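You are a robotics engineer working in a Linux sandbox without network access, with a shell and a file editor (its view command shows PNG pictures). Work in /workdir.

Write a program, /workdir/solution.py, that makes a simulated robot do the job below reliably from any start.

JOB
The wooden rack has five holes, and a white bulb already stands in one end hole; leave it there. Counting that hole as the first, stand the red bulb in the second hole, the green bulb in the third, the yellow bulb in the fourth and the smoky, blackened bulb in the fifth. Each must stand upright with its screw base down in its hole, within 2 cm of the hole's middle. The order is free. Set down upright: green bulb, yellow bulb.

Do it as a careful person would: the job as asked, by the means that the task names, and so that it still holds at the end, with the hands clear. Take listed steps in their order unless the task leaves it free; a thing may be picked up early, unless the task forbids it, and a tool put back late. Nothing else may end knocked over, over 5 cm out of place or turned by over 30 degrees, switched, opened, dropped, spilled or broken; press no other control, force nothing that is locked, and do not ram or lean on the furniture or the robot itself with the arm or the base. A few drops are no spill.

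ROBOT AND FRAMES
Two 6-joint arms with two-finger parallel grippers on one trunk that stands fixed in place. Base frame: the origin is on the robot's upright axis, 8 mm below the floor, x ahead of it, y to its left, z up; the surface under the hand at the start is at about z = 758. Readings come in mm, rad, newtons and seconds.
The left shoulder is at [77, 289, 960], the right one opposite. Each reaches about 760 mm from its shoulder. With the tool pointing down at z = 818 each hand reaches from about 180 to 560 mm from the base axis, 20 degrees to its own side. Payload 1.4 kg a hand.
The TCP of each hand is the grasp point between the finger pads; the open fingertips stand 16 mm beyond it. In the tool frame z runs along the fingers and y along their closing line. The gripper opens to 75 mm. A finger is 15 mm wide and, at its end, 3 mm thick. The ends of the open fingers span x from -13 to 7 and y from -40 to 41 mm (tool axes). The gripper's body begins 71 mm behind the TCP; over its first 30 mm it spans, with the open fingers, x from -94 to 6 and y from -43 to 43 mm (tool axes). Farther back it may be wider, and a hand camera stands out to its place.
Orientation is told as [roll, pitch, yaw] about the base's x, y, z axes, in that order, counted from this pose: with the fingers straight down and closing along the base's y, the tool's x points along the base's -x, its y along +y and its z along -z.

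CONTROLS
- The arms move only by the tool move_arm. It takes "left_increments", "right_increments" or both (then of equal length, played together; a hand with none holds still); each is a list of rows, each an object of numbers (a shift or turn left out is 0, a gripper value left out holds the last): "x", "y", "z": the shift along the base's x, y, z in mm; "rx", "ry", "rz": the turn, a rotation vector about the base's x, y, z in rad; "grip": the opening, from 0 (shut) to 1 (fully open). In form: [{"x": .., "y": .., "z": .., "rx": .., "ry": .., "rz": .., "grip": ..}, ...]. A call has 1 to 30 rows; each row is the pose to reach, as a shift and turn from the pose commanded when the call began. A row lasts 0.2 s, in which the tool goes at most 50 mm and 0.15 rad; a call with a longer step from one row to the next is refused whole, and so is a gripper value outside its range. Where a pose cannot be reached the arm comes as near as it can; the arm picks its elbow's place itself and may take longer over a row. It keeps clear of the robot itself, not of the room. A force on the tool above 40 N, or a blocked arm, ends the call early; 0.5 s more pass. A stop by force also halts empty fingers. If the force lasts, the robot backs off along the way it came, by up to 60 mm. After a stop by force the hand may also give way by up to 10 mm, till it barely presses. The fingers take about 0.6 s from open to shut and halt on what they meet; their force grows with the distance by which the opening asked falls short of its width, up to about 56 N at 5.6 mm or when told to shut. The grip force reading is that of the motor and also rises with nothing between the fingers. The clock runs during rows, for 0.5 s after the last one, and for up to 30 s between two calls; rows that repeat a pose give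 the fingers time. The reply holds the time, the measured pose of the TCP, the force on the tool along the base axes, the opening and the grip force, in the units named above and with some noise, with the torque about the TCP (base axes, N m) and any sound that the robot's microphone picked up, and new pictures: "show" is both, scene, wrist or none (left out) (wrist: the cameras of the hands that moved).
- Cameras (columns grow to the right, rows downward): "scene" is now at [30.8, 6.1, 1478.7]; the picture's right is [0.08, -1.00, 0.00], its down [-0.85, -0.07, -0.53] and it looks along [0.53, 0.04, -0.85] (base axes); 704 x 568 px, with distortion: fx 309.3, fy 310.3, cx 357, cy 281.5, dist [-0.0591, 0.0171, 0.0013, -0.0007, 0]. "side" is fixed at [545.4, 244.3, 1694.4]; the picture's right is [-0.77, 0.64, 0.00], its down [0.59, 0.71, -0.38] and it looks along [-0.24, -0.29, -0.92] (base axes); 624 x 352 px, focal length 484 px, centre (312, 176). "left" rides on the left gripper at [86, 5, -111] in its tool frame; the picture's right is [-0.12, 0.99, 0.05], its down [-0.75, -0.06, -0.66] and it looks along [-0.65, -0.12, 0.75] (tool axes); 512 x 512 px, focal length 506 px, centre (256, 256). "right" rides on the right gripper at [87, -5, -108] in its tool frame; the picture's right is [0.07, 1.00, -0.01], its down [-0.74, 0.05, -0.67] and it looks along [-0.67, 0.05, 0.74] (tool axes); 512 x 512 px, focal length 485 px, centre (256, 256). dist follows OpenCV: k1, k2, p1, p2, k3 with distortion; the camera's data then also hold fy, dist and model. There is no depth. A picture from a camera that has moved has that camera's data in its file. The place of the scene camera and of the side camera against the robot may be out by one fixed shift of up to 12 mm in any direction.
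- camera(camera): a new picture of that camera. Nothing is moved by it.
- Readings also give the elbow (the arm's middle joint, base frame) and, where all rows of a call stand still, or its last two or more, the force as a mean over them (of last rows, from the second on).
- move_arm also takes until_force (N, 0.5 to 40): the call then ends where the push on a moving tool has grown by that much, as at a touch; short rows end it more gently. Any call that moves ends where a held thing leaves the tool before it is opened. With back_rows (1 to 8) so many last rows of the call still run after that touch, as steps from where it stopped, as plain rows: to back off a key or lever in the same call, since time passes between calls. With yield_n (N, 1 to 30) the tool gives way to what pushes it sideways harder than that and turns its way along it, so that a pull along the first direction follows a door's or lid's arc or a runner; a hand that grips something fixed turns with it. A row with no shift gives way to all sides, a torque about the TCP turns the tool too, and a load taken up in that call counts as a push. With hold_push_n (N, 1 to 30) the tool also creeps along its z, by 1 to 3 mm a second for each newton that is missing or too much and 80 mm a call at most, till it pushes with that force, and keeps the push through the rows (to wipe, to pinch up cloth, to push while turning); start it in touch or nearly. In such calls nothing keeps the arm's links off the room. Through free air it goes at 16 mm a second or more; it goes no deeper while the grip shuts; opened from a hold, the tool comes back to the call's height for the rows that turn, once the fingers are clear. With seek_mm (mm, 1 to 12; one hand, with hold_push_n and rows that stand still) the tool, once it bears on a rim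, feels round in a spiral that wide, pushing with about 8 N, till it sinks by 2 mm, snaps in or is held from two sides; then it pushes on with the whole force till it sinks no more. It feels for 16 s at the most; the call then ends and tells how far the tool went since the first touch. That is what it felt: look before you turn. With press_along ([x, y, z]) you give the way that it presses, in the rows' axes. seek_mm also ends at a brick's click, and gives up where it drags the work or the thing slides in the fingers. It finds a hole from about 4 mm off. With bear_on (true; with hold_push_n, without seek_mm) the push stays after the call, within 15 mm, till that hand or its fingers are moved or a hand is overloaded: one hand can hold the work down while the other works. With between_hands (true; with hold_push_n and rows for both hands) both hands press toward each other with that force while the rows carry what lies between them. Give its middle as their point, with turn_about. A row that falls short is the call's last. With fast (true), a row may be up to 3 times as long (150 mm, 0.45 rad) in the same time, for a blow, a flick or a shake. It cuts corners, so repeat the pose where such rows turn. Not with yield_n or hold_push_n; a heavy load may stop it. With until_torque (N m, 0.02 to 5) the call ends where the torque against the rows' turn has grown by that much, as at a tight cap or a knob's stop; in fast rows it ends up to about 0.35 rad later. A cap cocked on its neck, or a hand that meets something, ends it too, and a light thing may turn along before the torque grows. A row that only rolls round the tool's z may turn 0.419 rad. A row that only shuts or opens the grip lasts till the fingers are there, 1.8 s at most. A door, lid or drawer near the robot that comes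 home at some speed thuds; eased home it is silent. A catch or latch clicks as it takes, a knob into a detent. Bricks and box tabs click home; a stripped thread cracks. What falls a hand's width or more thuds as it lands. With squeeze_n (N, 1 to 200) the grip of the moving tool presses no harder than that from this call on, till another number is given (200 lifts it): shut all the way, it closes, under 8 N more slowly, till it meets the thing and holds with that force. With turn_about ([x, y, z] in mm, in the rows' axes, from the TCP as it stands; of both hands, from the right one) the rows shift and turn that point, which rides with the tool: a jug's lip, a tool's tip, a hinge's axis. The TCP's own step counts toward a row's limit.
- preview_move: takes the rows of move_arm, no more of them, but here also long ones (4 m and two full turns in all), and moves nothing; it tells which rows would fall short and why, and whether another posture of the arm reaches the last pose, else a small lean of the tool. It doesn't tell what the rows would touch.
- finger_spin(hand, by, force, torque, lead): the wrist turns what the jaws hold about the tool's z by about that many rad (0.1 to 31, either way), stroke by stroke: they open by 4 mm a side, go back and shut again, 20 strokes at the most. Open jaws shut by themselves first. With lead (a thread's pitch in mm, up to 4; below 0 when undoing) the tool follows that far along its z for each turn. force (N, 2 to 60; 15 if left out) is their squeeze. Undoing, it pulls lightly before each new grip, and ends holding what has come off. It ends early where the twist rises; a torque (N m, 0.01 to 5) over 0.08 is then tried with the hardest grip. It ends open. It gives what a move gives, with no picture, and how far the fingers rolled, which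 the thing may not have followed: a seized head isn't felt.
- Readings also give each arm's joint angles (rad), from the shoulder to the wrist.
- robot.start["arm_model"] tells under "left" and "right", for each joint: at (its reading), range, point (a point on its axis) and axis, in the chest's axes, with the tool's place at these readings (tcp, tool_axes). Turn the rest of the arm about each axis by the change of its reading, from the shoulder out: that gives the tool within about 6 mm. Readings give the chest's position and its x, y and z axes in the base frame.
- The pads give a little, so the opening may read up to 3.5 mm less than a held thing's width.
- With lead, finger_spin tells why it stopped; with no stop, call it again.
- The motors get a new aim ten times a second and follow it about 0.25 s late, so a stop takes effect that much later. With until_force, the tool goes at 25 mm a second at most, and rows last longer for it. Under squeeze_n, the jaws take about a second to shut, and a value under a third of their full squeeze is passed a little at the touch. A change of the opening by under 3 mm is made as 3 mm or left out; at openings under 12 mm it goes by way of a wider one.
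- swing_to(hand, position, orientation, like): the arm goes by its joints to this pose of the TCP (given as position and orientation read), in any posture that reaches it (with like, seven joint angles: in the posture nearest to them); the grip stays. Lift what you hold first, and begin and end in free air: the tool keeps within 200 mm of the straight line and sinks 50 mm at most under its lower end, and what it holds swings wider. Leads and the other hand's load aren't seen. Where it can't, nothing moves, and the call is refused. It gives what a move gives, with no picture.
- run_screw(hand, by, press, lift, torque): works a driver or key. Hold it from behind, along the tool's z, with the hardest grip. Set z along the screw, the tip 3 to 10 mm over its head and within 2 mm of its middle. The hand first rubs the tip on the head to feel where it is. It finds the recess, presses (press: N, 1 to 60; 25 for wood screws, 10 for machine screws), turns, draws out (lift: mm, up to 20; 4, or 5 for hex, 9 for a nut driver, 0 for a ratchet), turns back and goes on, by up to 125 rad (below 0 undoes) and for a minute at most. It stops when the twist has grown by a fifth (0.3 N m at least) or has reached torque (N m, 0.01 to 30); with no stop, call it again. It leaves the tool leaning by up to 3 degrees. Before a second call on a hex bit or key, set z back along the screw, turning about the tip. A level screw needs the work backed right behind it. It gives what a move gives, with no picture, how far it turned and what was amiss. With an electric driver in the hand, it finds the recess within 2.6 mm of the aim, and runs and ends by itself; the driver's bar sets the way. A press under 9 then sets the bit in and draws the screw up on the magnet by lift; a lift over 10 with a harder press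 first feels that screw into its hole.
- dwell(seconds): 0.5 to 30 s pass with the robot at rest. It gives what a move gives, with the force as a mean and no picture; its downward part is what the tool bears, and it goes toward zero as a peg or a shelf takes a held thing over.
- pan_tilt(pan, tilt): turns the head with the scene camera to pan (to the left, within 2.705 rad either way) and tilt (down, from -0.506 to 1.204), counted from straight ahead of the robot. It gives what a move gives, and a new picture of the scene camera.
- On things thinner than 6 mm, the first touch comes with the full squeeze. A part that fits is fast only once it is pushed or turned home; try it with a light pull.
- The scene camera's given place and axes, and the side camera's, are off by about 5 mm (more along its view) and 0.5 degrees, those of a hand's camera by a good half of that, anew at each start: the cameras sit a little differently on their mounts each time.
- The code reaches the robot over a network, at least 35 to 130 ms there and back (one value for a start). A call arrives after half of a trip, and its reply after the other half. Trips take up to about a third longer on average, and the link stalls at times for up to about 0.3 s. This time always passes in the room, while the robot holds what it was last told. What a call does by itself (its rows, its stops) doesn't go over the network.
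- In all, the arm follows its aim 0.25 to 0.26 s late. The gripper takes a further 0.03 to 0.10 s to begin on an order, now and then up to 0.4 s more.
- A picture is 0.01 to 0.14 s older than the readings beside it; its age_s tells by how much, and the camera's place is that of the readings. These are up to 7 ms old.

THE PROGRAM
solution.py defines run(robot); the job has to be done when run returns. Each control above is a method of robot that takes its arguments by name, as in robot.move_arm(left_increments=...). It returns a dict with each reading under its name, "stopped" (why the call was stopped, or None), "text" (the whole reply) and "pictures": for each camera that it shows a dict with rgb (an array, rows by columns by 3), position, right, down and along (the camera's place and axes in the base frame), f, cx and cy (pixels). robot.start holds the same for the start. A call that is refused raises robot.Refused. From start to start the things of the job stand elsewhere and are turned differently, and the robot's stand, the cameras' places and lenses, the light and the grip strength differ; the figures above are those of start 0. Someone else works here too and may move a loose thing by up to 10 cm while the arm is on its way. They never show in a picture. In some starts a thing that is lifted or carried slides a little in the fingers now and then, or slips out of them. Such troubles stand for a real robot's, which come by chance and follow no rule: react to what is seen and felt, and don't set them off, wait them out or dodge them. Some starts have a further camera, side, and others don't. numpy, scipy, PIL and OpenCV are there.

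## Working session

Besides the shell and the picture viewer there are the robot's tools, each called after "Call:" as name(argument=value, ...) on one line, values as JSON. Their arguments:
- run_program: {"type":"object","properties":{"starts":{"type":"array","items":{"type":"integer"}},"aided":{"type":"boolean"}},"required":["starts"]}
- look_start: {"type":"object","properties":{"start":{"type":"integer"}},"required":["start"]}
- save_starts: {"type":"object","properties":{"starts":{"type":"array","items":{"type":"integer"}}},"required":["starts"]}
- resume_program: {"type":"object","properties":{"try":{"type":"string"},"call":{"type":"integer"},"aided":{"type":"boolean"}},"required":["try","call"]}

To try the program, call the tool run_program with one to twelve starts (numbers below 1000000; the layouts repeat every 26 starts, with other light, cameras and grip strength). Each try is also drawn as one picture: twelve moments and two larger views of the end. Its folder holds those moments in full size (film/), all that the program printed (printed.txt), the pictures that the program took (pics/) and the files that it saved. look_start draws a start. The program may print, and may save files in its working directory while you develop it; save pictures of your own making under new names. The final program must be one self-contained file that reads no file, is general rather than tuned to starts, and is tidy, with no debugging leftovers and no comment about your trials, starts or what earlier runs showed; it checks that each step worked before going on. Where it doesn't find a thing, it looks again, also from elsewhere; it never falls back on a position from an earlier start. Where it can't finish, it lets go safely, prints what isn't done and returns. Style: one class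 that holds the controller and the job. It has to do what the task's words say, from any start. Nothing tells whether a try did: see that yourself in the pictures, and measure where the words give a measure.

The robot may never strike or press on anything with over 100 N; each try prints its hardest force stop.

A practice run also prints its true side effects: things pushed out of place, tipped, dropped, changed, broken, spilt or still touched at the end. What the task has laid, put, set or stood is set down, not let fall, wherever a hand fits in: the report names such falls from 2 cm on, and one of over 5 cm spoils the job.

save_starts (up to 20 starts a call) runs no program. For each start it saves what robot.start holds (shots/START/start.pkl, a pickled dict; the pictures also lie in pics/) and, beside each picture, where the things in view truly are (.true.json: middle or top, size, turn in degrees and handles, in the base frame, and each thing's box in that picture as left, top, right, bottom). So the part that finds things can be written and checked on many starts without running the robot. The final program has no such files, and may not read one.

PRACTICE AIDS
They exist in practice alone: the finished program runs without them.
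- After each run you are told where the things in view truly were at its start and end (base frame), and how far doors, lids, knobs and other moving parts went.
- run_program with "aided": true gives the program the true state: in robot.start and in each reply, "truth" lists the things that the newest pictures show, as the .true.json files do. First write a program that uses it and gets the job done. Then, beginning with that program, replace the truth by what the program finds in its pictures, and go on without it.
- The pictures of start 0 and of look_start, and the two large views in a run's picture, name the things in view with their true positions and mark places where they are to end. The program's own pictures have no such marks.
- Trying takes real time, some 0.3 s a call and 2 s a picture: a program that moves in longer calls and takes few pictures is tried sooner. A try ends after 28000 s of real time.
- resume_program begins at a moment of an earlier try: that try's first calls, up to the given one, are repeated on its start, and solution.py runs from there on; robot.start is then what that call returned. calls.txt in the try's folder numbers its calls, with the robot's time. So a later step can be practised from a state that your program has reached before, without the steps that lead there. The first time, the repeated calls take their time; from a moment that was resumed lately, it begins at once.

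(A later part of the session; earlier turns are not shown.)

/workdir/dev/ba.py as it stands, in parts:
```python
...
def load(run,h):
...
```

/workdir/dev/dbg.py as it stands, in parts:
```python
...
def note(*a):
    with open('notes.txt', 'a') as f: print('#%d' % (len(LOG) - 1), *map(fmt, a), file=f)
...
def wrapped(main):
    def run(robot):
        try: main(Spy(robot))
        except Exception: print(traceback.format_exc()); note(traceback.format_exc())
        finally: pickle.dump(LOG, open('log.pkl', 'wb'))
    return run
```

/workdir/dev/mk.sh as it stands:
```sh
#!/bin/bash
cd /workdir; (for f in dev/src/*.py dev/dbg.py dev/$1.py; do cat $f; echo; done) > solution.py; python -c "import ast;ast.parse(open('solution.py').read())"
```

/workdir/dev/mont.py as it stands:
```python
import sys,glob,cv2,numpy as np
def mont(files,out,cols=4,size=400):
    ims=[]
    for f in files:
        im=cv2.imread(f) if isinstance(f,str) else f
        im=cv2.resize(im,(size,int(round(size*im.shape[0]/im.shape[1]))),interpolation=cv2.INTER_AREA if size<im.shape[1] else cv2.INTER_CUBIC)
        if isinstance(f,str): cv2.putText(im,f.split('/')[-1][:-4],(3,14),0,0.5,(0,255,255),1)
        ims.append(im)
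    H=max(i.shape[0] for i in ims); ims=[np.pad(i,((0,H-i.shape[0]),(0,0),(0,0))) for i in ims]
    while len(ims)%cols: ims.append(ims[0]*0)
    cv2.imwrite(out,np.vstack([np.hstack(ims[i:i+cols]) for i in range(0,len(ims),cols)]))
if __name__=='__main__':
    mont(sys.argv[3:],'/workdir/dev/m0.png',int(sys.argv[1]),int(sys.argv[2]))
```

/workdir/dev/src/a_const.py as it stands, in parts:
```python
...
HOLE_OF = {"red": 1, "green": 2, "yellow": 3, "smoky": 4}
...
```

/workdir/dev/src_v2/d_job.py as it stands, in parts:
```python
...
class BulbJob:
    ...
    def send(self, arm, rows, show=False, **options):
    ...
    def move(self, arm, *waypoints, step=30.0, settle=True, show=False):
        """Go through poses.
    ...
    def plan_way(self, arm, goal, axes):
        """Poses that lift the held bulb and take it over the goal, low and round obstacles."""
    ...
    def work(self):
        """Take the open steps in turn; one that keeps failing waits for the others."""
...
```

View /workdir/runs/014_start84/film.png

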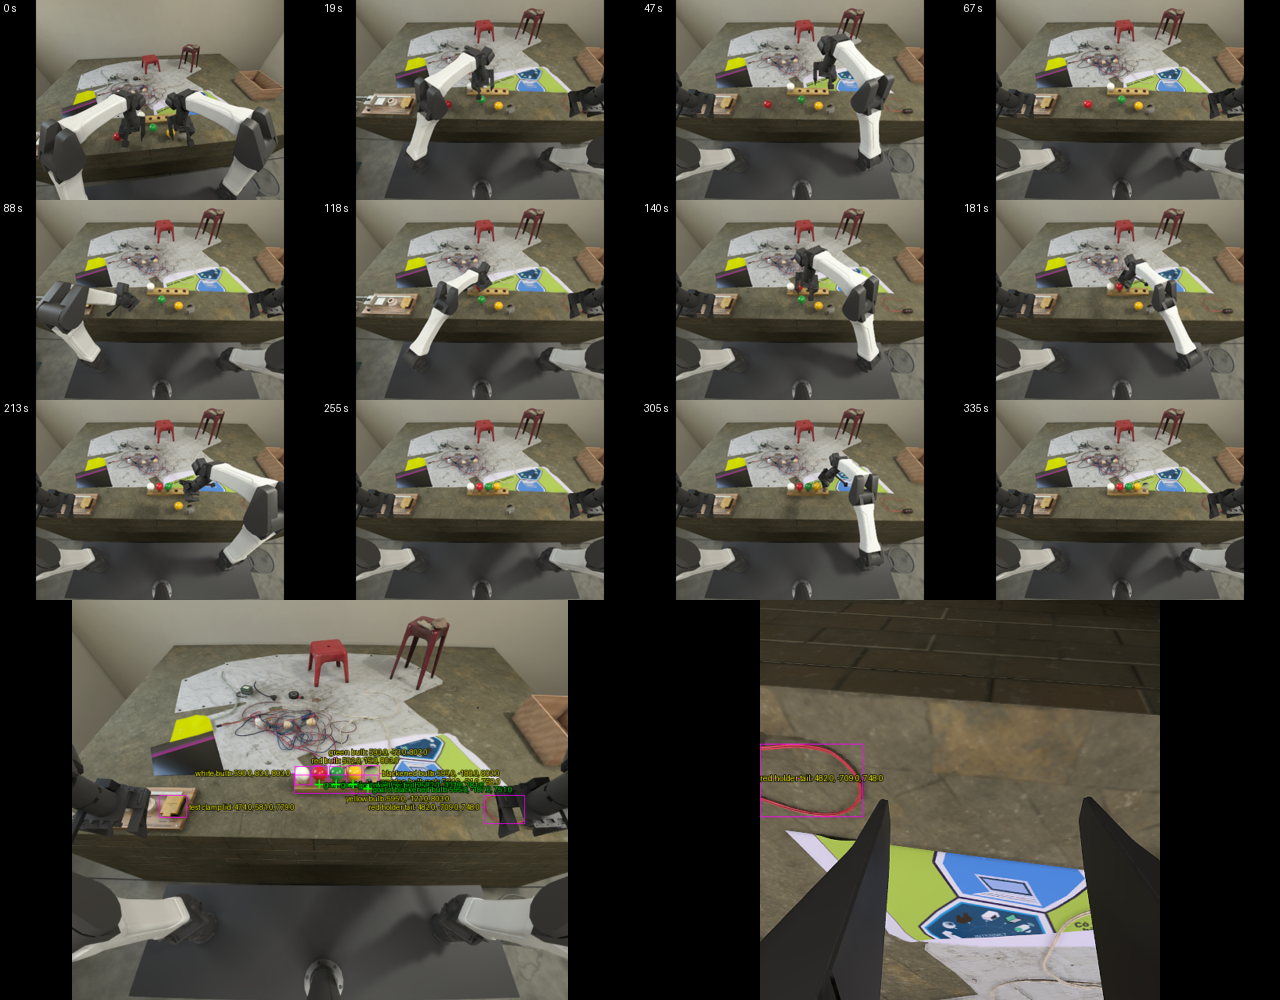

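```bash
cd /workdir/dev; grep -n "loose" ../runs/014_start83/notes.txt | cut -c1-200; cat > x6.py <<'EOF'
class Faulty(BulbJob):
    """Practice harness: opens the fingers once while carrying one bulb."""
    def __init__(self, robot):
        super().__init__(robot)
        self.rng = np.random.default_rng(int(abs(sum(robot.start["left_position"]) * 10 + sum(robot.start["right_position"]) * 1000)))
        self.victims = [str(self.rng.choice(list(HOLE_OF)))]
        note("FAULT victims", self.victims)
    def carry(self, arm, goal, axes):
        if arm.load.name in self.victims:
            self.victims.remove(arm.load.name)
            lifted, via, *_ = self.plan_way(arm, goal, axes)
            self.move(arm, lifted, step=12, settle=False)
            if self.rng.random() < 0.5:
                self.move(arm, via, step=22, settle=False)
            self.send(arm, [{"grip": 1.0}] * 6)
            self.send(arm, [{"grip": 0.0}])
            raise RuntimeError("FAULT dropped")
        return super().carry(arm, goal, axes)
run = wrapped(lambda robot: Faulty(robot).work())
EOF
./mk.sh x6
```

```text
8:#16 loose red ([-0.8  3.2 -3.5] [  0.1   0.6 -57.3] 0.63) (0.33 0.23)
12:#18 loose red ([ 3.2  2.8 -4.1] [  0.9  -0.9 -57.3] 0.67) (0.27 0.05 0.07)
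14:#19 loose red ([ 0.1  0.1 -0.2] [  0.8  -0.9 -57.3] 0.67) (0.09 0.12 0.02 0.06)
28:#33 loose green ([-2.5 -0.7 -0.5] [  0.4  -0.  -57.3] 0.58) (0.25 0.33)
32:#36 loose green ([ 1.2 -1.6  1.3] [  0.4   1.  -57.3] 0.62) (0.12 0.11)
49:#52 loose yellow ([-2.3 -0.4  1.4] [  0.5  -0.4 -57.3] 0.69) (0.25 0.40)
53:#54 loose yellow ([-0.4  0.6 -0.2] [ -0.    1.2 -57.3] 0.70) (0.09 0.13 0.10 0.02)
67:#68 loose smoky ([-0.7  0.9  0.5] [  1.2  -0.6 -57.3] 0.41) (0.28 0.24 0.16 0.08)
70:#70 loose smoky ([ 0.7 -1.2 -0.3] [  1.    1.2 -57.3] 0.51) (0.46 0.14 0.08 0.10)
```

Call:
run_program(starts=[0,1,2,4,5,6], aided=true)

```text
start 0: the program ran to its end; ended at 369 s after 107 calls; force stops 0; side effects: none; picture: runs/015_start0/film.png
truly, at the start (base frame, mm): red bulb middle [307.0, 280.0, 810.0], turned -74.0 degrees; wooden bulb rack middle [504.0, -15.0, 773.0], turned -84.0 degrees; green bulb middle [373.0, 122.0, 810.0], turned -7.0 degrees; yellow bulb middle [398.0, -77.0, 810.0], turned -87.0 degrees; blackened bulb middle [324.0, -171.0, 810.0], turned 79.0 degrees; empty hole of the bulb rack top [517.0, -151.0, 766.0], turned -84.0 degrees; white bulb middle [491.0, 120.0, 818.0], turned -27.0 degrees; taped-off cord end middle [659.0, 122.0, 761.0], turned 98.0 degrees
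truly, at the end (base frame, mm): red bulb middle [496.0, 54.0, 818.0], turned -104.0 degrees; wooden bulb rack middle [504.0, -15.0, 773.0], turned -85.0 degrees; green bulb middle [505.0, -15.0, 818.0], turned -27.0 degrees; yellow bulb middle [511.0, -84.0, 818.0], turned -96.0 degrees; blackened bulb middle [516.0, -152.0, 818.0], turned 72.0 degrees; empty hole of the bulb rack top [517.0, -151.0, 766.0], turned -85.0 degrees; white bulb middle [491.0, 120.0, 818.0], turned -27.0 degrees; test clamp lid middle [368.0, 612.0, 794.0], turned to -0.0 degrees (shut 0.0, open 100.0); red holder tail middle [454.0, -675.0, 763.0]; black lamp holder middle [388.0, -765.0, 777.0], turned -8.0 degrees
truly, parts that move: test clamp lid turns from 0 (shut) to 100 (open) degrees: -0 at the start, -0 to -0 on the way, -0 at the end
Starting over: FAULT dropped.
All bulbs stand in their holes.

start 1: the program ran to its end; ended at 463 s after 119 calls; force stops 0; side effects: none; picture: runs/015_start1/film.png
truly, at the start (base frame, mm): red bulb middle [467.0, 163.0, 797.0], turned -163.0 degrees; wooden bulb rack middle [575.0, -28.0, 761.0], turned -93.0 degrees; green bulb middle [432.0, 81.0, 797.0], turned -90.0 degrees; yellow bulb middle [442.0, -82.0, 797.0], turned -93.0 degrees; blackened bulb middle [502.0, -252.0, 797.0], turned -170.0 degrees; empty hole of the bulb rack top [568.0, -164.0, 754.0], turned -93.0 degrees; white bulb middle [581.0, 108.0, 806.0], turned 170.0 degrees; test clamp lid middle [478.0, 607.0, 782.0], turned to -0.0 degrees (shut 0.0, open 100.0)
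truly, at the end (base frame, mm): red bulb middle [581.0, 38.0, 806.0], turned -151.0 degrees; wooden bulb rack middle [577.0, -29.0, 761.0], turned -93.0 degrees; green bulb middle [451.0, 49.0, 769.0], turned -90.0 degrees; yellow bulb middle [575.0, -97.0, 806.0], turned -100.0 degrees; blackened bulb middle [572.0, -164.0, 806.0], turned -162.0 degrees; empty hole of the bulb rack top [571.0, -165.0, 754.0], turned -93.0 degrees; white bulb middle [581.0, 109.0, 806.0], turned 171.0 degrees; test clamp lid middle [478.0, 607.0, 782.0], turned to -0.0 degrees (shut 0.0, open 100.0); red holder tail middle [442.0, -683.0, 751.0]; black lamp holder middle [367.0, -766.0, 765.0], turned -14.0 degrees
truly, parts that move: test clamp lid turns from 0 (shut) to 100 (open) degrees: -0 at the start, -0 to -0 on the way, -0 at the end
Starting over: FAULT dropped.
Starting over: no hand can get at the green bulb.
Starting over: no hand can get at the green bulb.
Starting over: no hand can get at the green bulb.
Starting over: no hand can get at the green bulb.
Starting over: the fingers do not centre on the green bulb.
While taking stock: the left hand did not get to its aim.
Starting over: the left hand did not get to its aim.
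Starting over: no hand can get at the green bulb.
Not done: the green bulb is not seen in hole 3.

start 2: the program ran to its end; ended at 562 s after 139 calls; force stops 0; side effects: none; picture: runs/015_start2/film.png
truly, at the start (base frame, mm): red bulb middle [345.0, 265.0, 801.0], turned -98.0 degrees; wooden bulb rack middle [512.0, 49.0, 764.0], turned -83.0 degrees; green bulb middle [388.0, 148.0, 801.0], turned -178.0 degrees; yellow bulb middle [410.0, -5.0, 801.0], turned -84.0 degrees; blackened bulb middle [452.0, -259.0, 801.0], turned 110.0 degrees; empty hole of the bulb rack top [527.0, -86.0, 757.0], turned -83.0 degrees; white bulb middle [496.0, 184.0, 809.0], turned 167.0 degrees
truly, at the end (base frame, mm): red bulb middle [503.0, 118.0, 809.0], turned -113.0 degrees; wooden bulb rack middle [512.0, 49.0, 764.0], turned -83.0 degrees; green bulb middle [512.0, 49.0, 809.0], turned -179.0 degrees; yellow bulb middle [341.0, 30.0, 773.0], turned 94.0 degrees; blackened bulb middle [527.0, -87.0, 809.0], turned 125.0 degrees; empty hole of the bulb rack top [527.0, -86.0, 757.0], turned -83.0 degrees; white bulb middle [496.0, 184.0, 809.0], turned 167.0 degrees; test clamp lid middle [344.0, 682.0, 786.0], turned to -0.0 degrees (shut 0.0, open 100.0); black lamp holder middle [437.0, -692.0, 769.0], turned -5.0 degrees; red holder tail middle [499.0, -599.0, 755.0]
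truly, parts that move: test clamp lid turns from 0 (shut) to 100 (open) degrees: -0 at the start, -0 to -0 on the way, -0 at the end
Starting over: FAULT dropped.
Starting over: a pose is out of the right arm's reach.
Starting over: a pose is out of the right arm's reach.
Starting over: a pose is out of the right arm's reach.
Starting over: a pose is out of the right arm's reach.
Starting over: a pose is out of the right arm's reach.
Starting over: a pose is out of the right arm's reach.
Starting over: a pose is out of the right arm's reach.
Not done: the yellow bulb is not seen in hole 4.

start 4: the program ran to its end; ended at 478 s after 122 calls; force stops 0; side effects: blackened bulb was dropped, not set down; picture: runs/015_start4/film.png
truly, at the start (base frame, mm): red bulb middle [354.0, 276.0, 807.0], turned 12.0 degrees; wooden bulb rack middle [533.0, 61.0, 770.0], turned -83.0 degrees; green bulb middle [416.0, 95.0, 807.0], turned -84.0 degrees; yellow bulb middle [416.0, -64.0, 807.0], turned -84.0 degrees; blackened bulb middle [432.0, -251.0, 807.0], turned -90.0 degrees; empty hole of the bulb rack top [550.0, -74.0, 763.0], turned -83.0 degrees; white bulb middle [517.0, 196.0, 815.0], turned -92.0 degrees; taped-off cord end middle [663.0, 169.0, 759.0], turned 77.0 degrees
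truly, at the end (base frame, mm): red bulb middle [522.0, 129.0, 815.0], turned -3.0 degrees; wooden bulb rack middle [531.0, 61.0, 770.0], turned -83.0 degrees; green bulb middle [530.0, 62.0, 815.0], turned -76.0 degrees; yellow bulb middle [541.0, -6.0, 815.0], turned -85.0 degrees; blackened bulb middle [492.0, -209.0, 778.0], turned -40.0 degrees; empty hole of the bulb rack top [548.0, -74.0, 763.0], turned -83.0 degrees; white bulb middle [512.0, 196.0, 815.0], turned -91.0 degrees; test clamp lid middle [329.0, 671.0, 791.0], turned to -0.0 degrees (shut 0.0, open 100.0); black lamp holder middle [455.0, -701.0, 774.0], turned -4.0 degrees; red holder tail middle [515.0, -606.0, 760.0]
truly, parts that move: test clamp lid turns from 0 (shut) to 100 (open) degrees: -0 at the start, -0 to -0 on the way, -0 at the end; lighter key slides from 0 (shut) to 4 (open) mm: -0 at the start, -0 to -0 on the way, -0 at the end
Starting over: FAULT dropped.
Starting over: the smoky bulb is not where the head saw it.
Starting over: no hand can get at the smoky bulb.
Starting over: no hand can get at the smoky bulb.
Starting over: no hand can get at the smoky bulb.
Starting over: no hand can get at the smoky bulb.
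Starting over: no hand can get at the smoky bulb.
Starting over: no hand can get at the smoky bulb.
Not done: the smoky bulb is not seen in hole 5.

start 5: the program ran to its end; ended at 341 s after 99 calls; force stops 0; side effects: none; picture: runs/015_start5/film.png
truly, at the start (base frame, mm): red bulb middle [357.0, 150.0, 798.0], turned -5.0 degrees; wooden bulb rack middle [538.0, -44.0, 762.0], turned -94.0 degrees; green bulb middle [448.0, 19.0, 798.0], turned 1.0 degrees; yellow bulb middle [351.0, -94.0, 798.0], turned -171.0 degrees; blackened bulb middle [304.0, -295.0, 798.0], turned -93.0 degrees; empty hole of the bulb rack top [529.0, -179.0, 755.0], turned -94.0 degrees; white bulb middle [547.0, 92.0, 807.0], turned -16.0 degrees
truly, at the end (base frame, mm): red bulb middle [544.0, 24.0, 807.0], turned 26.0 degrees; wooden bulb rack middle [540.0, -43.0, 762.0], turned -93.0 degrees; green bulb middle [540.0, -42.0, 807.0], turned -14.0 degrees; yellow bulb middle [537.0, -111.0, 807.0], turned 173.0 degrees; blackened bulb middle [533.0, -180.0, 807.0], turned -78.0 degrees; empty hole of the bulb rack top [532.0, -179.0, 755.0], turned -93.0 degrees; white bulb middle [546.0, 92.0, 807.0], turned -15.0 degrees; test clamp lid middle [453.0, 594.0, 783.0], turned to -0.0 degrees (shut 0.0, open 100.0); red holder tail middle [393.0, -695.0, 752.0]; black lamp holder middle [317.0, -777.0, 766.0], turned -15.0 degrees
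truly, parts that move: test clamp lid turns from 0 (shut) to 100 (open) degrees: -0 at the start, -0 to -0 on the way, -0 at the end
Starting over: FAULT dropped.
All bulbs stand in their holes.

start 6: the program ran to its end; ended at 345 s after 100 calls; force stops 0; side effects: none; picture: runs/015_start6/film.png
truly, at the start (base frame, mm): red bulb middle [436.0, 241.0, 794.0], turned -89.0 degrees; wooden bulb rack middle [592.0, -51.0, 758.0], turned -91.0 degrees; green bulb middle [476.0, 0.0, 794.0], turned 83.0 degrees; yellow bulb middle [423.0, -119.0, 794.0], turned 86.0 degrees; blackened bulb middle [398.0, -198.0, 794.0], turned 86.0 degrees; empty hole of the bulb rack top [590.0, -187.0, 751.0], turned -91.0 degrees; white bulb middle [594.0, 85.0, 803.0], turned -144.0 degrees; test clamp lid middle [474.0, 581.0, 779.0], turned to -0.0 degrees (shut 0.0, open 100.0)
truly, at the end (base frame, mm): red bulb middle [595.0, 17.0, 803.0], turned -103.0 degrees; wooden bulb rack middle [595.0, -51.0, 758.0], turned -90.0 degrees; green bulb middle [595.0, -51.0, 803.0], turned 71.0 degrees; yellow bulb middle [595.0, -119.0, 803.0], turned 79.0 degrees; blackened bulb middle [594.0, -188.0, 803.0], turned 79.0 degrees; empty hole of the bulb rack top [595.0, -187.0, 751.0], turned -90.0 degrees; white bulb middle [594.0, 85.0, 803.0], turned -143.0 degrees; test clamp lid middle [474.0, 581.0, 779.0], turned to -0.0 degrees (shut 0.0, open 100.0); red holder tail middle [482.0, -709.0, 748.0]
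truly, parts that move: test clamp lid turns from 0 (shut) to 100 (open) degrees: -0 at the start, -0 to -0 on the way, -0 at the end
Starting over: FAULT dropped.
All bulbs stand in their holes.
```

```bash
cd /workdir; for s in 0 5 6; do echo == $s; sed -n '/FAULT dropped/,$p' runs/015_start$s/notes.txt | head -8 | cut -c1-220; done; for s in 1 2 4; do echo == $s; sed -n '/FAULT dropped/,$p' runs/015_start$s/notes.txt | grep -v "hover\|depth\|rack \[\|PECK\|SEATED\|carry" | head -24 | cut -c1-220; done
```

```text
== 0
#45 TROUBLE FAULT dropped
#49 survey [502.8  -8.4 789.7] {'white': 0, 'red': 1} {'green': array([381. ,   7. , 834.2]), 'yellow': array([396. , -71. , 834.2]), 'smoky': array([ 324. , -167. ,  834.2])}
#50 loose green ([-3.9  0.8  2. ] [  0.4  -0.1 -57.3] 0.67) (0.33 0.32 0.12)
#50 option green left 2.75 [502.8  -8.4 842.2] [ 14.8 -24.7  49.5] (1.00 0.75 0.75)
#50 option green right 3.23 [502.8  -8.4 842.2] [10.8 16.2 53.9] (1.00 1.00 0.87)
#50 plan green right 3.23 True
#53 loose green ([-4.   1.5  2. ] [  0.4   1.  -57.3] 0.63) (0.19 0.08 0.06)
#53 lined [-1.4  2.3 52.1]
== 5
#24 TROUBLE FAULT dropped
#28 survey [533.2 -40.4 792.1] {'white': 0} {'red': array([480. ,  73. , 836.6]), 'green': array([444. ,  22. , 836.6]), 'yellow': array([345. , -89. , 836.6]), 'smoky': array([ 297. , -290. ,  836.6])}
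#29 loose red ([-3.1 -1.2 -4. ] [  0.5  -0.3 -57.3] 0.53) (0.42 0.37 0.15)
#29 option red left 2.55 [538.2  27.4 844.6] [15.8 15.8 52.7] (0.92 0.65 0.91)
#29 option red right 1.27 [538.2  27.4 844.6] [15.4 20.5 51.3] (0.31 0.48 0.83)
#29 plan red left 2.55 True
#31 loose red ([-3.2 -1.5  0.1] [  1.9  -0.  -57.3] 0.57) (0.02 -0.02 0.01)
#31 lined [ 3.6  0.4 54.7]
== 6
#42 TROUBLE FAULT dropped
#46 survey [598.  -57.9 775.1] {'white': 0, 'red': 1} {'green': array([510. , -47. , 819.6]), 'yellow': array([ 429. , -128. ,  819.6]), 'smoky': array([ 405. , -206. ,  819.6])}
#47 loose green ([ 4.4 -0.7 -1.2] [  0.3   0.1 -57.3] 0.54) (0.32 0.18 0.25)
#47 option green left 2.51 [598.  -57.9 827.6] [ 26.2 -26.2  43.7] (1.00 0.69 0.75)
#47 option green right 3.05 [598.  -57.9 827.6] [19.9 19.9 49.9] (1.00 0.91 0.85)
#47 plan green right 3.05 True
#49 loose green ([0.5 0.3 1. ] [  0.6   1.  -57.3] 0.58) (0.08 0.12 -0.02 0.02)
#49 lined [ 0.1 -1.5 54.2]
== 1
#42 TROUBLE FAULT dropped
#46 survey [577.4 -28.8 771.7] {'white': 0, 'red': 1} {'green': array([441. ,  43. , 816.2]), 'yellow': array([444. , -83. , 816.2]), 'smoky': array([ 501. , -254. ,  816.2])}
#47 loose green ([ 32.3   2.  -45.9] [-51.   12.2 -23.1] 0.61) (0.24 0.09 0.08 0.11)
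#48 loose green ([-0.4  1.2  1.4] [-52.4   9.8 -20.9] 0.59) (0.15 0.13 0.14)
#48 TROUBLE no hand can get at the green bulb
#50 survey [577.4 -28.8 771.7] {'white': 0, 'red': 1} {'green': array([441. ,  43. , 816.2]), 'yellow': array([444. , -83. , 816.2]), 'smoky': array([ 501. , -254. ,  816.2])}
#51 loose green ([ 32.4   2.6 -46.1] [-51.1  12.  -23. ] 0.62) (0.43 0.10 0.10 0.18)
#52 loose green ([-0.6  0.6  1.3] [-52.4   9.9 -20.9] 0.59) (0.31 0.13 0.12 0.13)
#52 TROUBLE no hand can get at the green bulb
#54 survey [577.4 -28.8 771.7] {'white': 0, 'red': 1} {'green': array([441. ,  43. , 816.2]), 'yellow': array([444. , -83. , 816.2]), 'smoky': array([ 501. , -254. ,  816.2])}
#55 loose green ([ 32.    1.6 -46. ] [-51.   12.1 -23. ] 0.62) (0.60 0.13 0.12 0.19)
#56 loose green ([-0.5  1.7  2. ] [-52.9  10.4 -19.5] 0.64) (0.14 0.12 0.14)
#56 TROUBLE no hand can get at the green bulb
#58 survey [577.4 -28.8 771.7] {'white': 0, 'red': 1} {'green': array([441. ,  43. , 816.2]), 'yellow': array([444. , -83. , 816.2]), 'smoky': array([ 501. , -254. ,  816.2])}
#59 loose yellow ([-4.8  0.6  3.2] [  0.8   0.4 -57.3] 0.70) (0.36 0.35 0.16)
#59 option yellow right 3.32 [574.7 -96.8 824.2] [20.5 15.4 51.3] (1.00 1.00 0.91)
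#59 plan yellow right 3.32 True
#61 loose yellow ([-0.4 -0.9  0.1] [ -0.7   1.7 -57.3] 0.73) (0.16 0.23)
#61 lined [-0.9 -0.4 53. ]
#62 held [-3.2 -0.9 -4.9] [18.8 15.2 52. ] lean [-0.6  1.8] 0.67
#62 at grip [-0.2 -0.9  0.1]
#65 held [-3.4  0.1 -5.2] [18.9 15.  52. ] lean [-0.3  1.5] 0.62
#71 held [-3.3  0.1 -5.8] [18.  15.9 52. ] lean [-0.5  0.9] 0.51
#75 survey [577.3 -28.6 771.7] {'white': 0, 'red': 1, 'yellow': 3} {'green': array([441. ,  43. , 816.2]), 'smoky': array([ 501. , -254. ,  816.2])}
== 2
#61 TROUBLE FAULT dropped
#65 survey [509.9  53.5 776.8] {'white': 0, 'red': 1, 'green': 2} {'yellow': array([300. ,  25. , 821.3]), 'smoky': array([ 450. , -254. ,  821.3])}
#66 loose yellow ([ 13.7   1.7 -41.4] [ 52.7  17.  -14.7] 0.66) (0.24 0.19 0.17 0.16)
#67 loose yellow ([ 0.4  3.1 -1.2] [ 52.9  16.  -15.2] 0.66) (0.40 0.20 0.22 0.15)
#67 option yellow left 2.25 [517.5 -14.1 829.3] [29.4 -4.9 49. ] (0.87 0.51 0.99)
#67 option yellow right 2.30 [517.5 -14.1 829.3] [ 26.2 -26.2  43.7] (0.96 0.69 0.75)
#67 plan yellow right 2.30 True
#70 STOP/SOUND None (right hand out of reach, approached as far as the arm can: row 4 (row 4: the arm would meet the robot's body; short by 11.0 mm and 0.0 rad))
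#70 TROUBLE a pose is out of the right arm's reach
#73 survey [509.9  53.4 776.8] {'white': 0, 'red': 1, 'green': 2} {'yellow': array([300. ,  25. , 821.3]), 'smoky': array([ 450. , -254. ,  821.3])}
#74 loose yellow ([ 13.8   1.7 -41.4] [ 52.7  16.8 -14.9] 0.65) (0.24 0.19 0.19 0.17)
#75 loose yellow ([ 0.1  2.8 -1.2] [ 52.9  15.8 -15.3] 0.66) (0.40 0.21 0.24 0.11)
#75 option yellow left 2.24 [517.5 -14.1 829.3] [29.4 -4.9 49. ] (0.87 0.51 0.99)
#75 option yellow right 2.32 [517.5 -14.1 829.3] [ 27.1 -22.6  45.2] (0.75 0.82 0.81)
#75 plan yellow right 2.32 True
#78 STOP/SOUND None (right hand out of reach, approached as far as the arm can: row 4 (row 4: the arm would meet the robot's body; short by 14.0 mm and 0.0 rad))
#78 TROUBLE a pose is out of the right arm's reach
#81 survey [509.9  53.4 776.8] {'white': 0, 'red': 1, 'green': 2} {'yellow': array([300. ,  25. , 821.3]), 'smoky': array([ 450. , -254. ,  821.3])}
#82 loose yellow ([ 14.    2.3 -41.8] [ 52.7  17.  -14.7] 0.65) (0.52 0.20 0.21 0.15)
#83 loose yellow ([ 0.1  2.5 -0.8] [ 52.8  15.9 -15.4] 0.67) (0.38 0.20 0.13 0.15)
#83 option yellow left 2.26 [517.5 -14.2 829.3] [29.4 -4.9 49. ] (0.88 0.51 0.99)
#83 option yellow right 2.30 [517.5 -14.2 829.3] [ 26.2 -26.2  43.7] (0.96 0.69 0.75)
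#83 plan yellow right 2.30 True
#86 STOP/SOUND None (right hand out of reach, approached as far as the arm can: row 4 (row 4: the arm would meet the robot's body; short by 11.0 mm and 0.0 rad))
== 4
#88 TROUBLE FAULT dropped
#92 survey [518.3  64.9 801.4] {'white': 0, 'red': 1, 'green': 2, 'yellow': 3} {'smoky': array([747. , 550. , 845.9])}
#93 loose smoky ([-90.7 106.1 -45.4] [46.1 30.7 14.6] 0.22) (0.08 0.13 0.11 0.08)
#94 loose smoky ([-65.1  85.9 -35.7] [50.1 27.3 -5.5] 0.26) (0.12 0.21 0.04 0.25)
#95 loose smoky ([ 42.3 -14.3 -27.9] [ -4.4  52.1 -23.4] 0.25) (0.21 0.07 0.19 0.15)
#96 loose smoky ([ 47.4 106.2 -45.8] [ 50.1 -26.3  -9. ] 0.26) (0.24 0.13 0.21 0.06)
#96 TROUBLE the smoky bulb is not where the head saw it
#98 survey [518.3  64.9 801.4] {'white': 0, 'red': 1, 'green': 2, 'yellow': 3} {'smoky': array([ 468. , -194. ,  845.9])}
#99 loose smoky ([ 32.5 -14.3 -44.7] [-41.2   7.7 -39. ] 0.52) (0.08 0.15 0.20)
#100 loose smoky ([-0.2 -1.9  1.6] [-51.7  10.2 -22.4] 0.63) (0.26 0.14 0.15 0.29)
#100 TROUBLE no hand can get at the smoky bulb
#102 survey [518.3  64.9 801.4] {'white': 0, 'red': 1, 'green': 2, 'yellow': 3} {'smoky': array([ 471. , -194. ,  845.9])}
#103 loose smoky ([ 29.1 -15.2 -44.7] [-42.2   5.8 -38.3] 0.53) (0.14 0.08 0.19)
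#104 loose smoky ([-0.7 -2.4  1.7] [-51.4  10.6 -23. ] 0.63) (0.28 0.15 0.18)
#104 TROUBLE no hand can get at the smoky bulb
#106 survey [518.4  64.9 801.4] {'white': 0, 'red': 1, 'green': 2, 'yellow': 3} {'smoky': array([ 468. , -194. ,  845.9])}
#107 loose smoky ([ 32.3 -15.4 -44.1] [-40.9   7.7 -39.4] 0.51) (0.15 0.15 -0.00)
#108 loose smoky ([-0.7 -1.5  1.5] [-51.3  10.5 -23.3] 0.62) (0.26 0.15 0.18)
#108 TROUBLE no hand can get at the smoky bulb
#110 survey [518.3  64.9 801.4] {'white': 0, 'red': 1, 'green': 2, 'yellow': 3} {'smoky': array([ 468. , -194. ,  845.9])}
#111 loose smoky ([ 32.5 -14.7 -44.7] [-40.9   7.9 -39.3] 0.51) (0.14 0.09 0.22)
#112 loose smoky ([-0.7 -2.3  1.7] [-51.8  10.3 -22.3] 0.60) (0.25 0.11 0.17)
#112 TROUBLE no hand can get at the smoky bulb
#114 survey [518.4  64.9 801.4] {'white': 0, 'red': 1, 'green': 2, 'yellow': 3} {'smoky': array([ 471. , -194. ,  845.9])}
```

```bash
cd /workdir; sed -n '/#9[0-9] /,$p' runs/015_start1/notes.txt | cut -c1-200 | head -60; python - <<'EOF'
import pickle,numpy as np
np.set_printoptions(suppress=True,precision=2,linewidth=200)
L=pickle.load(open('runs/015_start2/log.pkl','rb'))
m=L[0][2]['arm_model']['right']
print(np.array(m['range']).T, np.array(m['point']),m['tcp'])
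for i in (68,69,70):
    r=L[i][2]; print(i,r['right_position'],r['right_orientation'],r['right_joint angles'],r['right_elbow'], len(L[i][1].get('right_increments',[])))
print(L[70][1]['right_increments'][:5])
EOF
```

```text
#90 held [-3.   0.1 -5.4] [18.8  6.  53.8] lean [0.1 1.3] 0.42
#90 SEATED [  2.1   2.  -20.7]
#94 survey [576.8 -28.5 771.7] {'white': 0, 'red': 1, 'yellow': 3, 'smoky': 4} {'green': array([441. ,  43. , 816.2])}
#95 loose green ([ 28.6   2.2 -41.9] [-53.8  10.8  16.6] 0.63) (0.22 0.13 0.09)
#96 loose green ([ 2.8  0.6 -2.4] [-48.6   7.2 -29.4] 0.57) (0.55 0.15 0.10 0.13)
#96 TROUBLE no hand can get at the green bulb
#98 survey [576.9 -28.5 771.7] {'white': 0, 'red': 1, 'yellow': 3, 'smoky': 4} {'green': array([441. ,  43. , 816.2])}
#99 loose green ([ 29.6   1.7 -43. ] [-53.7  11.1  16.6] 0.63) (0.22 0.11 0.10)
#100 loose green ([ 1.5  1.8 -0.8] [-45.5   5.5 -34.4] 0.57) (0.15 0.11 0.13 0.17)
#100 option green left 1.08 [459.2  36.  816.2] [ 48.7 -11.2  28.1] (0.08 0.93 0.49)
#100 option green left 1.10 [462.6 125.9 816.2] [ 48.7 -11.2  28.1] (0.08 0.93 0.49)
#100 option green left 1.06 [455.8 -54.  816.2] [ 48.7 -11.2  28.1] (0.08 0.93 0.49)
#100 option green left 1.11 [466.  215.9 816.2] [ 48.7 -11.2  28.1] (0.08 0.93 0.49)
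#100 option green left 1.03 [ 452.5 -143.9  816.2] [ 48.7 -11.2  28.1] (0.08 0.93 0.49)
#100 option green left 0.99 [ 449.1 -233.8  816.2] [ 48.7 -11.2  28.1] (0.08 0.93 0.49)
#100 plan green left 1.08 False
#102 loose green ([-0.1 -3.1 -1.1] [-47.2   5.  -32.1] 0.54) (0.29 0.15 0.11)
#102 lined [ 0.8 -3.7 58.7]
#103 loose green ([ 0.3  0.3 -0.3] [-47.3   5.3 -31.9] 0.53) (0.17 0.13 0.14)
#103 lined [-0.6  0.1 53.5]
#104 held [ 6.8 -2.   4.4] [ 50.6 -16.7  21.1] lean [-49.4   2. ] 0.52
#104 at grip [ 9.8 -2.   9.4]
#105 held [ 7.2 -2.8  4.4] [ 50.9 -16.1  20.7] lean [-49.6   2.9] 0.52
#105 at grip [10.2 -2.8  9.4]
#106 held [ 7.  -3.6  3.7] [ 50.8 -16.6  20.6] lean [-49.6   2.5] 0.53
#106 at grip [10.  -3.6  8.7]
#107 held [ 5.8 -2.9  3.7] [ 52.5 -12.5  19.3] lean [-49.7   6.8] 0.52
#107 at grip [ 8.8 -2.9  8.7]
#108 held [ 4.8 -3.2  2.8] [ 53.  -14.6  16.2] lean [-51.3   5.8] 0.51
#108 at grip [ 7.8 -3.2  7.8]
#108 TROUBLE the fingers do not centre on the green bulb
#112 survey [577.  -28.9 771.7] {'white': 0, 'red': 1, 'yellow': 3, 'smoky': 4} {'green': array([441. ,  43. , 816.2])}
#113 TROUBLE the left hand did not get to its aim
#115 survey [577.  -28.9 771.7] {'white': 0, 'red': 1, 'yellow': 3, 'smoky': 4} {'green': array([441. ,  43. , 816.2])}
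#116 loose green ([ 30.6   3.  -44.6] [-56.   11.8  -2.8] 0.69) (0.44 0.12 0.09 0.23)
#117 loose green ([ 1.2  1.  -0. ] [-48.6   7.  -29.6] 0.57) (0.13 0.15 0.10)
#117 TROUBLE no hand can get at the green bulb
#119 survey [577.  -28.9 771.7] {'white': 0, 'red': 1, 'yellow': 3, 'smoky': 4} {'green': array([441. ,  43. , 816.2])}
[[-2.58 -1.54  0.    0.03 -1.54  0.03 -2.06]
 [ 3.02  2.06  0.    3.05  1.54  3.11  2.06]] [[  60.  -300.   -40.9]
 [  74.6 -286.3    0. ]
 [  74.6 -286.3    0. ]
 [ 122.7 -241.4  255.7]
 [ 306.9  -69.2  250.5]
 [ 336.3  -41.7  176.9]
 [ 307.5  -68.3  141.2]] [263.6, -66.9, 10.2]
68 [252.0, -481.9, 1030.3] [-0.215, -0.239, 0.05] [-0.644, -0.18, 0.0, 1.794, 1.208, 1.587, -0.672] [38.2, -284.1, 1220.0] 0
69 [234.6, 50.8, 940.3] [-0.089, 0.7, 2.883] [1.477, 0.463, 0.0, 1.686, 1.016, 2.276, -1.429] [73.0, -162.9, 1196.2] 28
70 [252.8, 53.2, 889.9] [-0.104, 0.702, 2.881] [1.429, 0.536, 0.0, 1.794, 0.775, 2.278, -1.503] [81.9, -146.8, 1186.8] 17
[{'x': 6.158433100702581, 'y': -1.0770730396928343, 'z': -15.946859284057041, 'rx': -4.0218769455403704e-05, 'ry': -0.0011921910934141991, 'rz': 2.1850646093742315e-05}, {'x': 12.340388622222179, 'y': -2.164058223029542, 'z': -31.929811713209006, 'rx': -0.00010461878442788057, 'ry': -0.0023914690358002844, 'rz': 4.029707661084895e-05}, {'x': 18.525845408215844, 'y': -3.2548935642583956, 'z': -47.90997091210181, 'rx': -0.0001889076858415197, 'ry': -0.003593317079833882, 'rz': 5.899034082167994e-05}, {'x': 24.71463621601282, 'y': -4.349643212345995, 'z': -63.8876373677831, 'rx': -0.00029318979627938576, 'ry': -0.004796773001810542, 'rz': 7.787806448389906e-05}, {'x': 30.906590515259154, 'y': -5.4483569106349705, 'z': -79.86312849813305, 'rx': -0.0004175216266994858, 'ry': -0.006000861398683678, 'rz': 9.690639556181263e-05}]
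```

```bash
cd /workdir/dev; cat lib.py t_plan.py; grep -h hover ../runs/014_start63/notes.txt | head -8; nproc
```

```text
import glob,pickle,sys,time,os
for f in sorted(glob.glob('/workdir/dev/src/*.py')): exec(compile(open(f).read(),f,'exec'))
from mont import mont
np.set_printoptions(suppress=True,precision=1,linewidth=200)
def loadlog(run): return pickle.load(open(run+'/log.pkl','rb'))
TN={'red':'red bulb','green':'green bulb','yellow':'yellow bulb','smoky':'blackened bulb','white':'white bulb'}
def truerack(T):
    a=np.array(T['white bulb']['centre']); b=np.array(T['empty hole of the bulb rack']['top']); u=unit((b-a)*[1,1,0])
    return Record(centre=np.array(T['wooden bulb rack']['centre'])+[0,0,15],axes=np.column_stack([u,np.cross(UP,u),UP]))
def draw(view,outlines,k=1,im=None):
    if im is None: im=cv2.resize(view.rgb[...,::-1]*(0.7+0.3*view.clear[...,None])+(1-view.clear[...,None])*[40,0,0],None,fx=k,fy=k,interpolation=cv2.INTER_CUBIC).clip(0,255).astype(np.uint8)
    for o,col in zip(outlines,[(255,0,255),(0,255,255),(255,255,0),(0,0,255)]*5):
        p,n,s=in_picture(view,o)
        for q in p[s]: cv2.circle(im,tuple(np.round(((q+.5)*k-.5)*8).astype(int)),8,col,-1,cv2.LINE_AA,3)
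    return im
def fmt(a):
    if isinstance(a, float): return '%.2f' % a
    if isinstance(a, (list, tuple)): return '(' + ' '.join(map(fmt, a)) + ')'
    return str(a)
def note(*a): print(*map(fmt,a))
def sketch(*a): pass
from lib import *
for s in range(13):
    d=pickle.load(open(f'shots/{s}/start.pkl','rb')); import json; T={}
    for f in glob.glob(f'shots/{s}/pics/*.true.json'):
        j=json.load(open(f))
        for t in (j if isinstance(j,list) else j['things']): T[t['name']]=t
    if any(n not in T for n in list(TN.values())+['wooden bulb rack']): print(s,'missing'); continue
    J=BulbJob(Record(start=d)); c=np.array(T['wooden bulb rack']['centre'])+[0,0,15.]; u=unit((c-T['white bulb']['centre'])*[1,1,0]); J.rack=Record(centre=c,axes=np.column_stack([u,np.cross(UP,u),UP])); J.bench=c[2]-30
    J.bulbs={n:standing(n,np.array(T[TN[n]]['centre'])+[0,0,22.5]) for n in TN}; t0=time.time()
    for n in HOLE_OF:
        print(s,end=' '); p=J.plan_insertion(J.bulbs[n]); J.bulbs[n]=p.goal
print(time.time()-t0)
#23 hover [ 2.3 -1.5  9.5] [-0.1  0.2  0. ] [-0.1 -3.2  0.  -2.2 -2.5  0.3  1. ]
#42 hover [2.8 1.2 7.8] [0.7 0.1 0. ] [ 0.1 -5.4  0.  -1.8 -1.6 -1.6 -0.9]
#62 hover [ 3.1  1.4 10.8] [-0.3  0.3  0. ] [-1.1 -0.9  0.  -1.7 -4.4 -3.2  0.4]
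#81 hover [ 2.8  0.7 11.5] [-1.2 -0.   0. ] [ 0.  -3.7  0.   1.6 -3.  -1.9  0.8]
#82 hover [1.7 0.7 7.7] [-1.   0.2  0. ] [-0.7 -2.6  0.   1.4 -4.2 -2.5  1.2]
#83 hover [1.4 1.2 6.1] [-0.7  0.8  0. ] [-1.8 -3.6  0.   1.3 -4.9 -2.4  1.7]
#84 hover [3.  1.  7.7] [0.3 0.5 0. ] [-1.7 -4.4  0.   3.7 -6.  -1.2  1.6]
2
```

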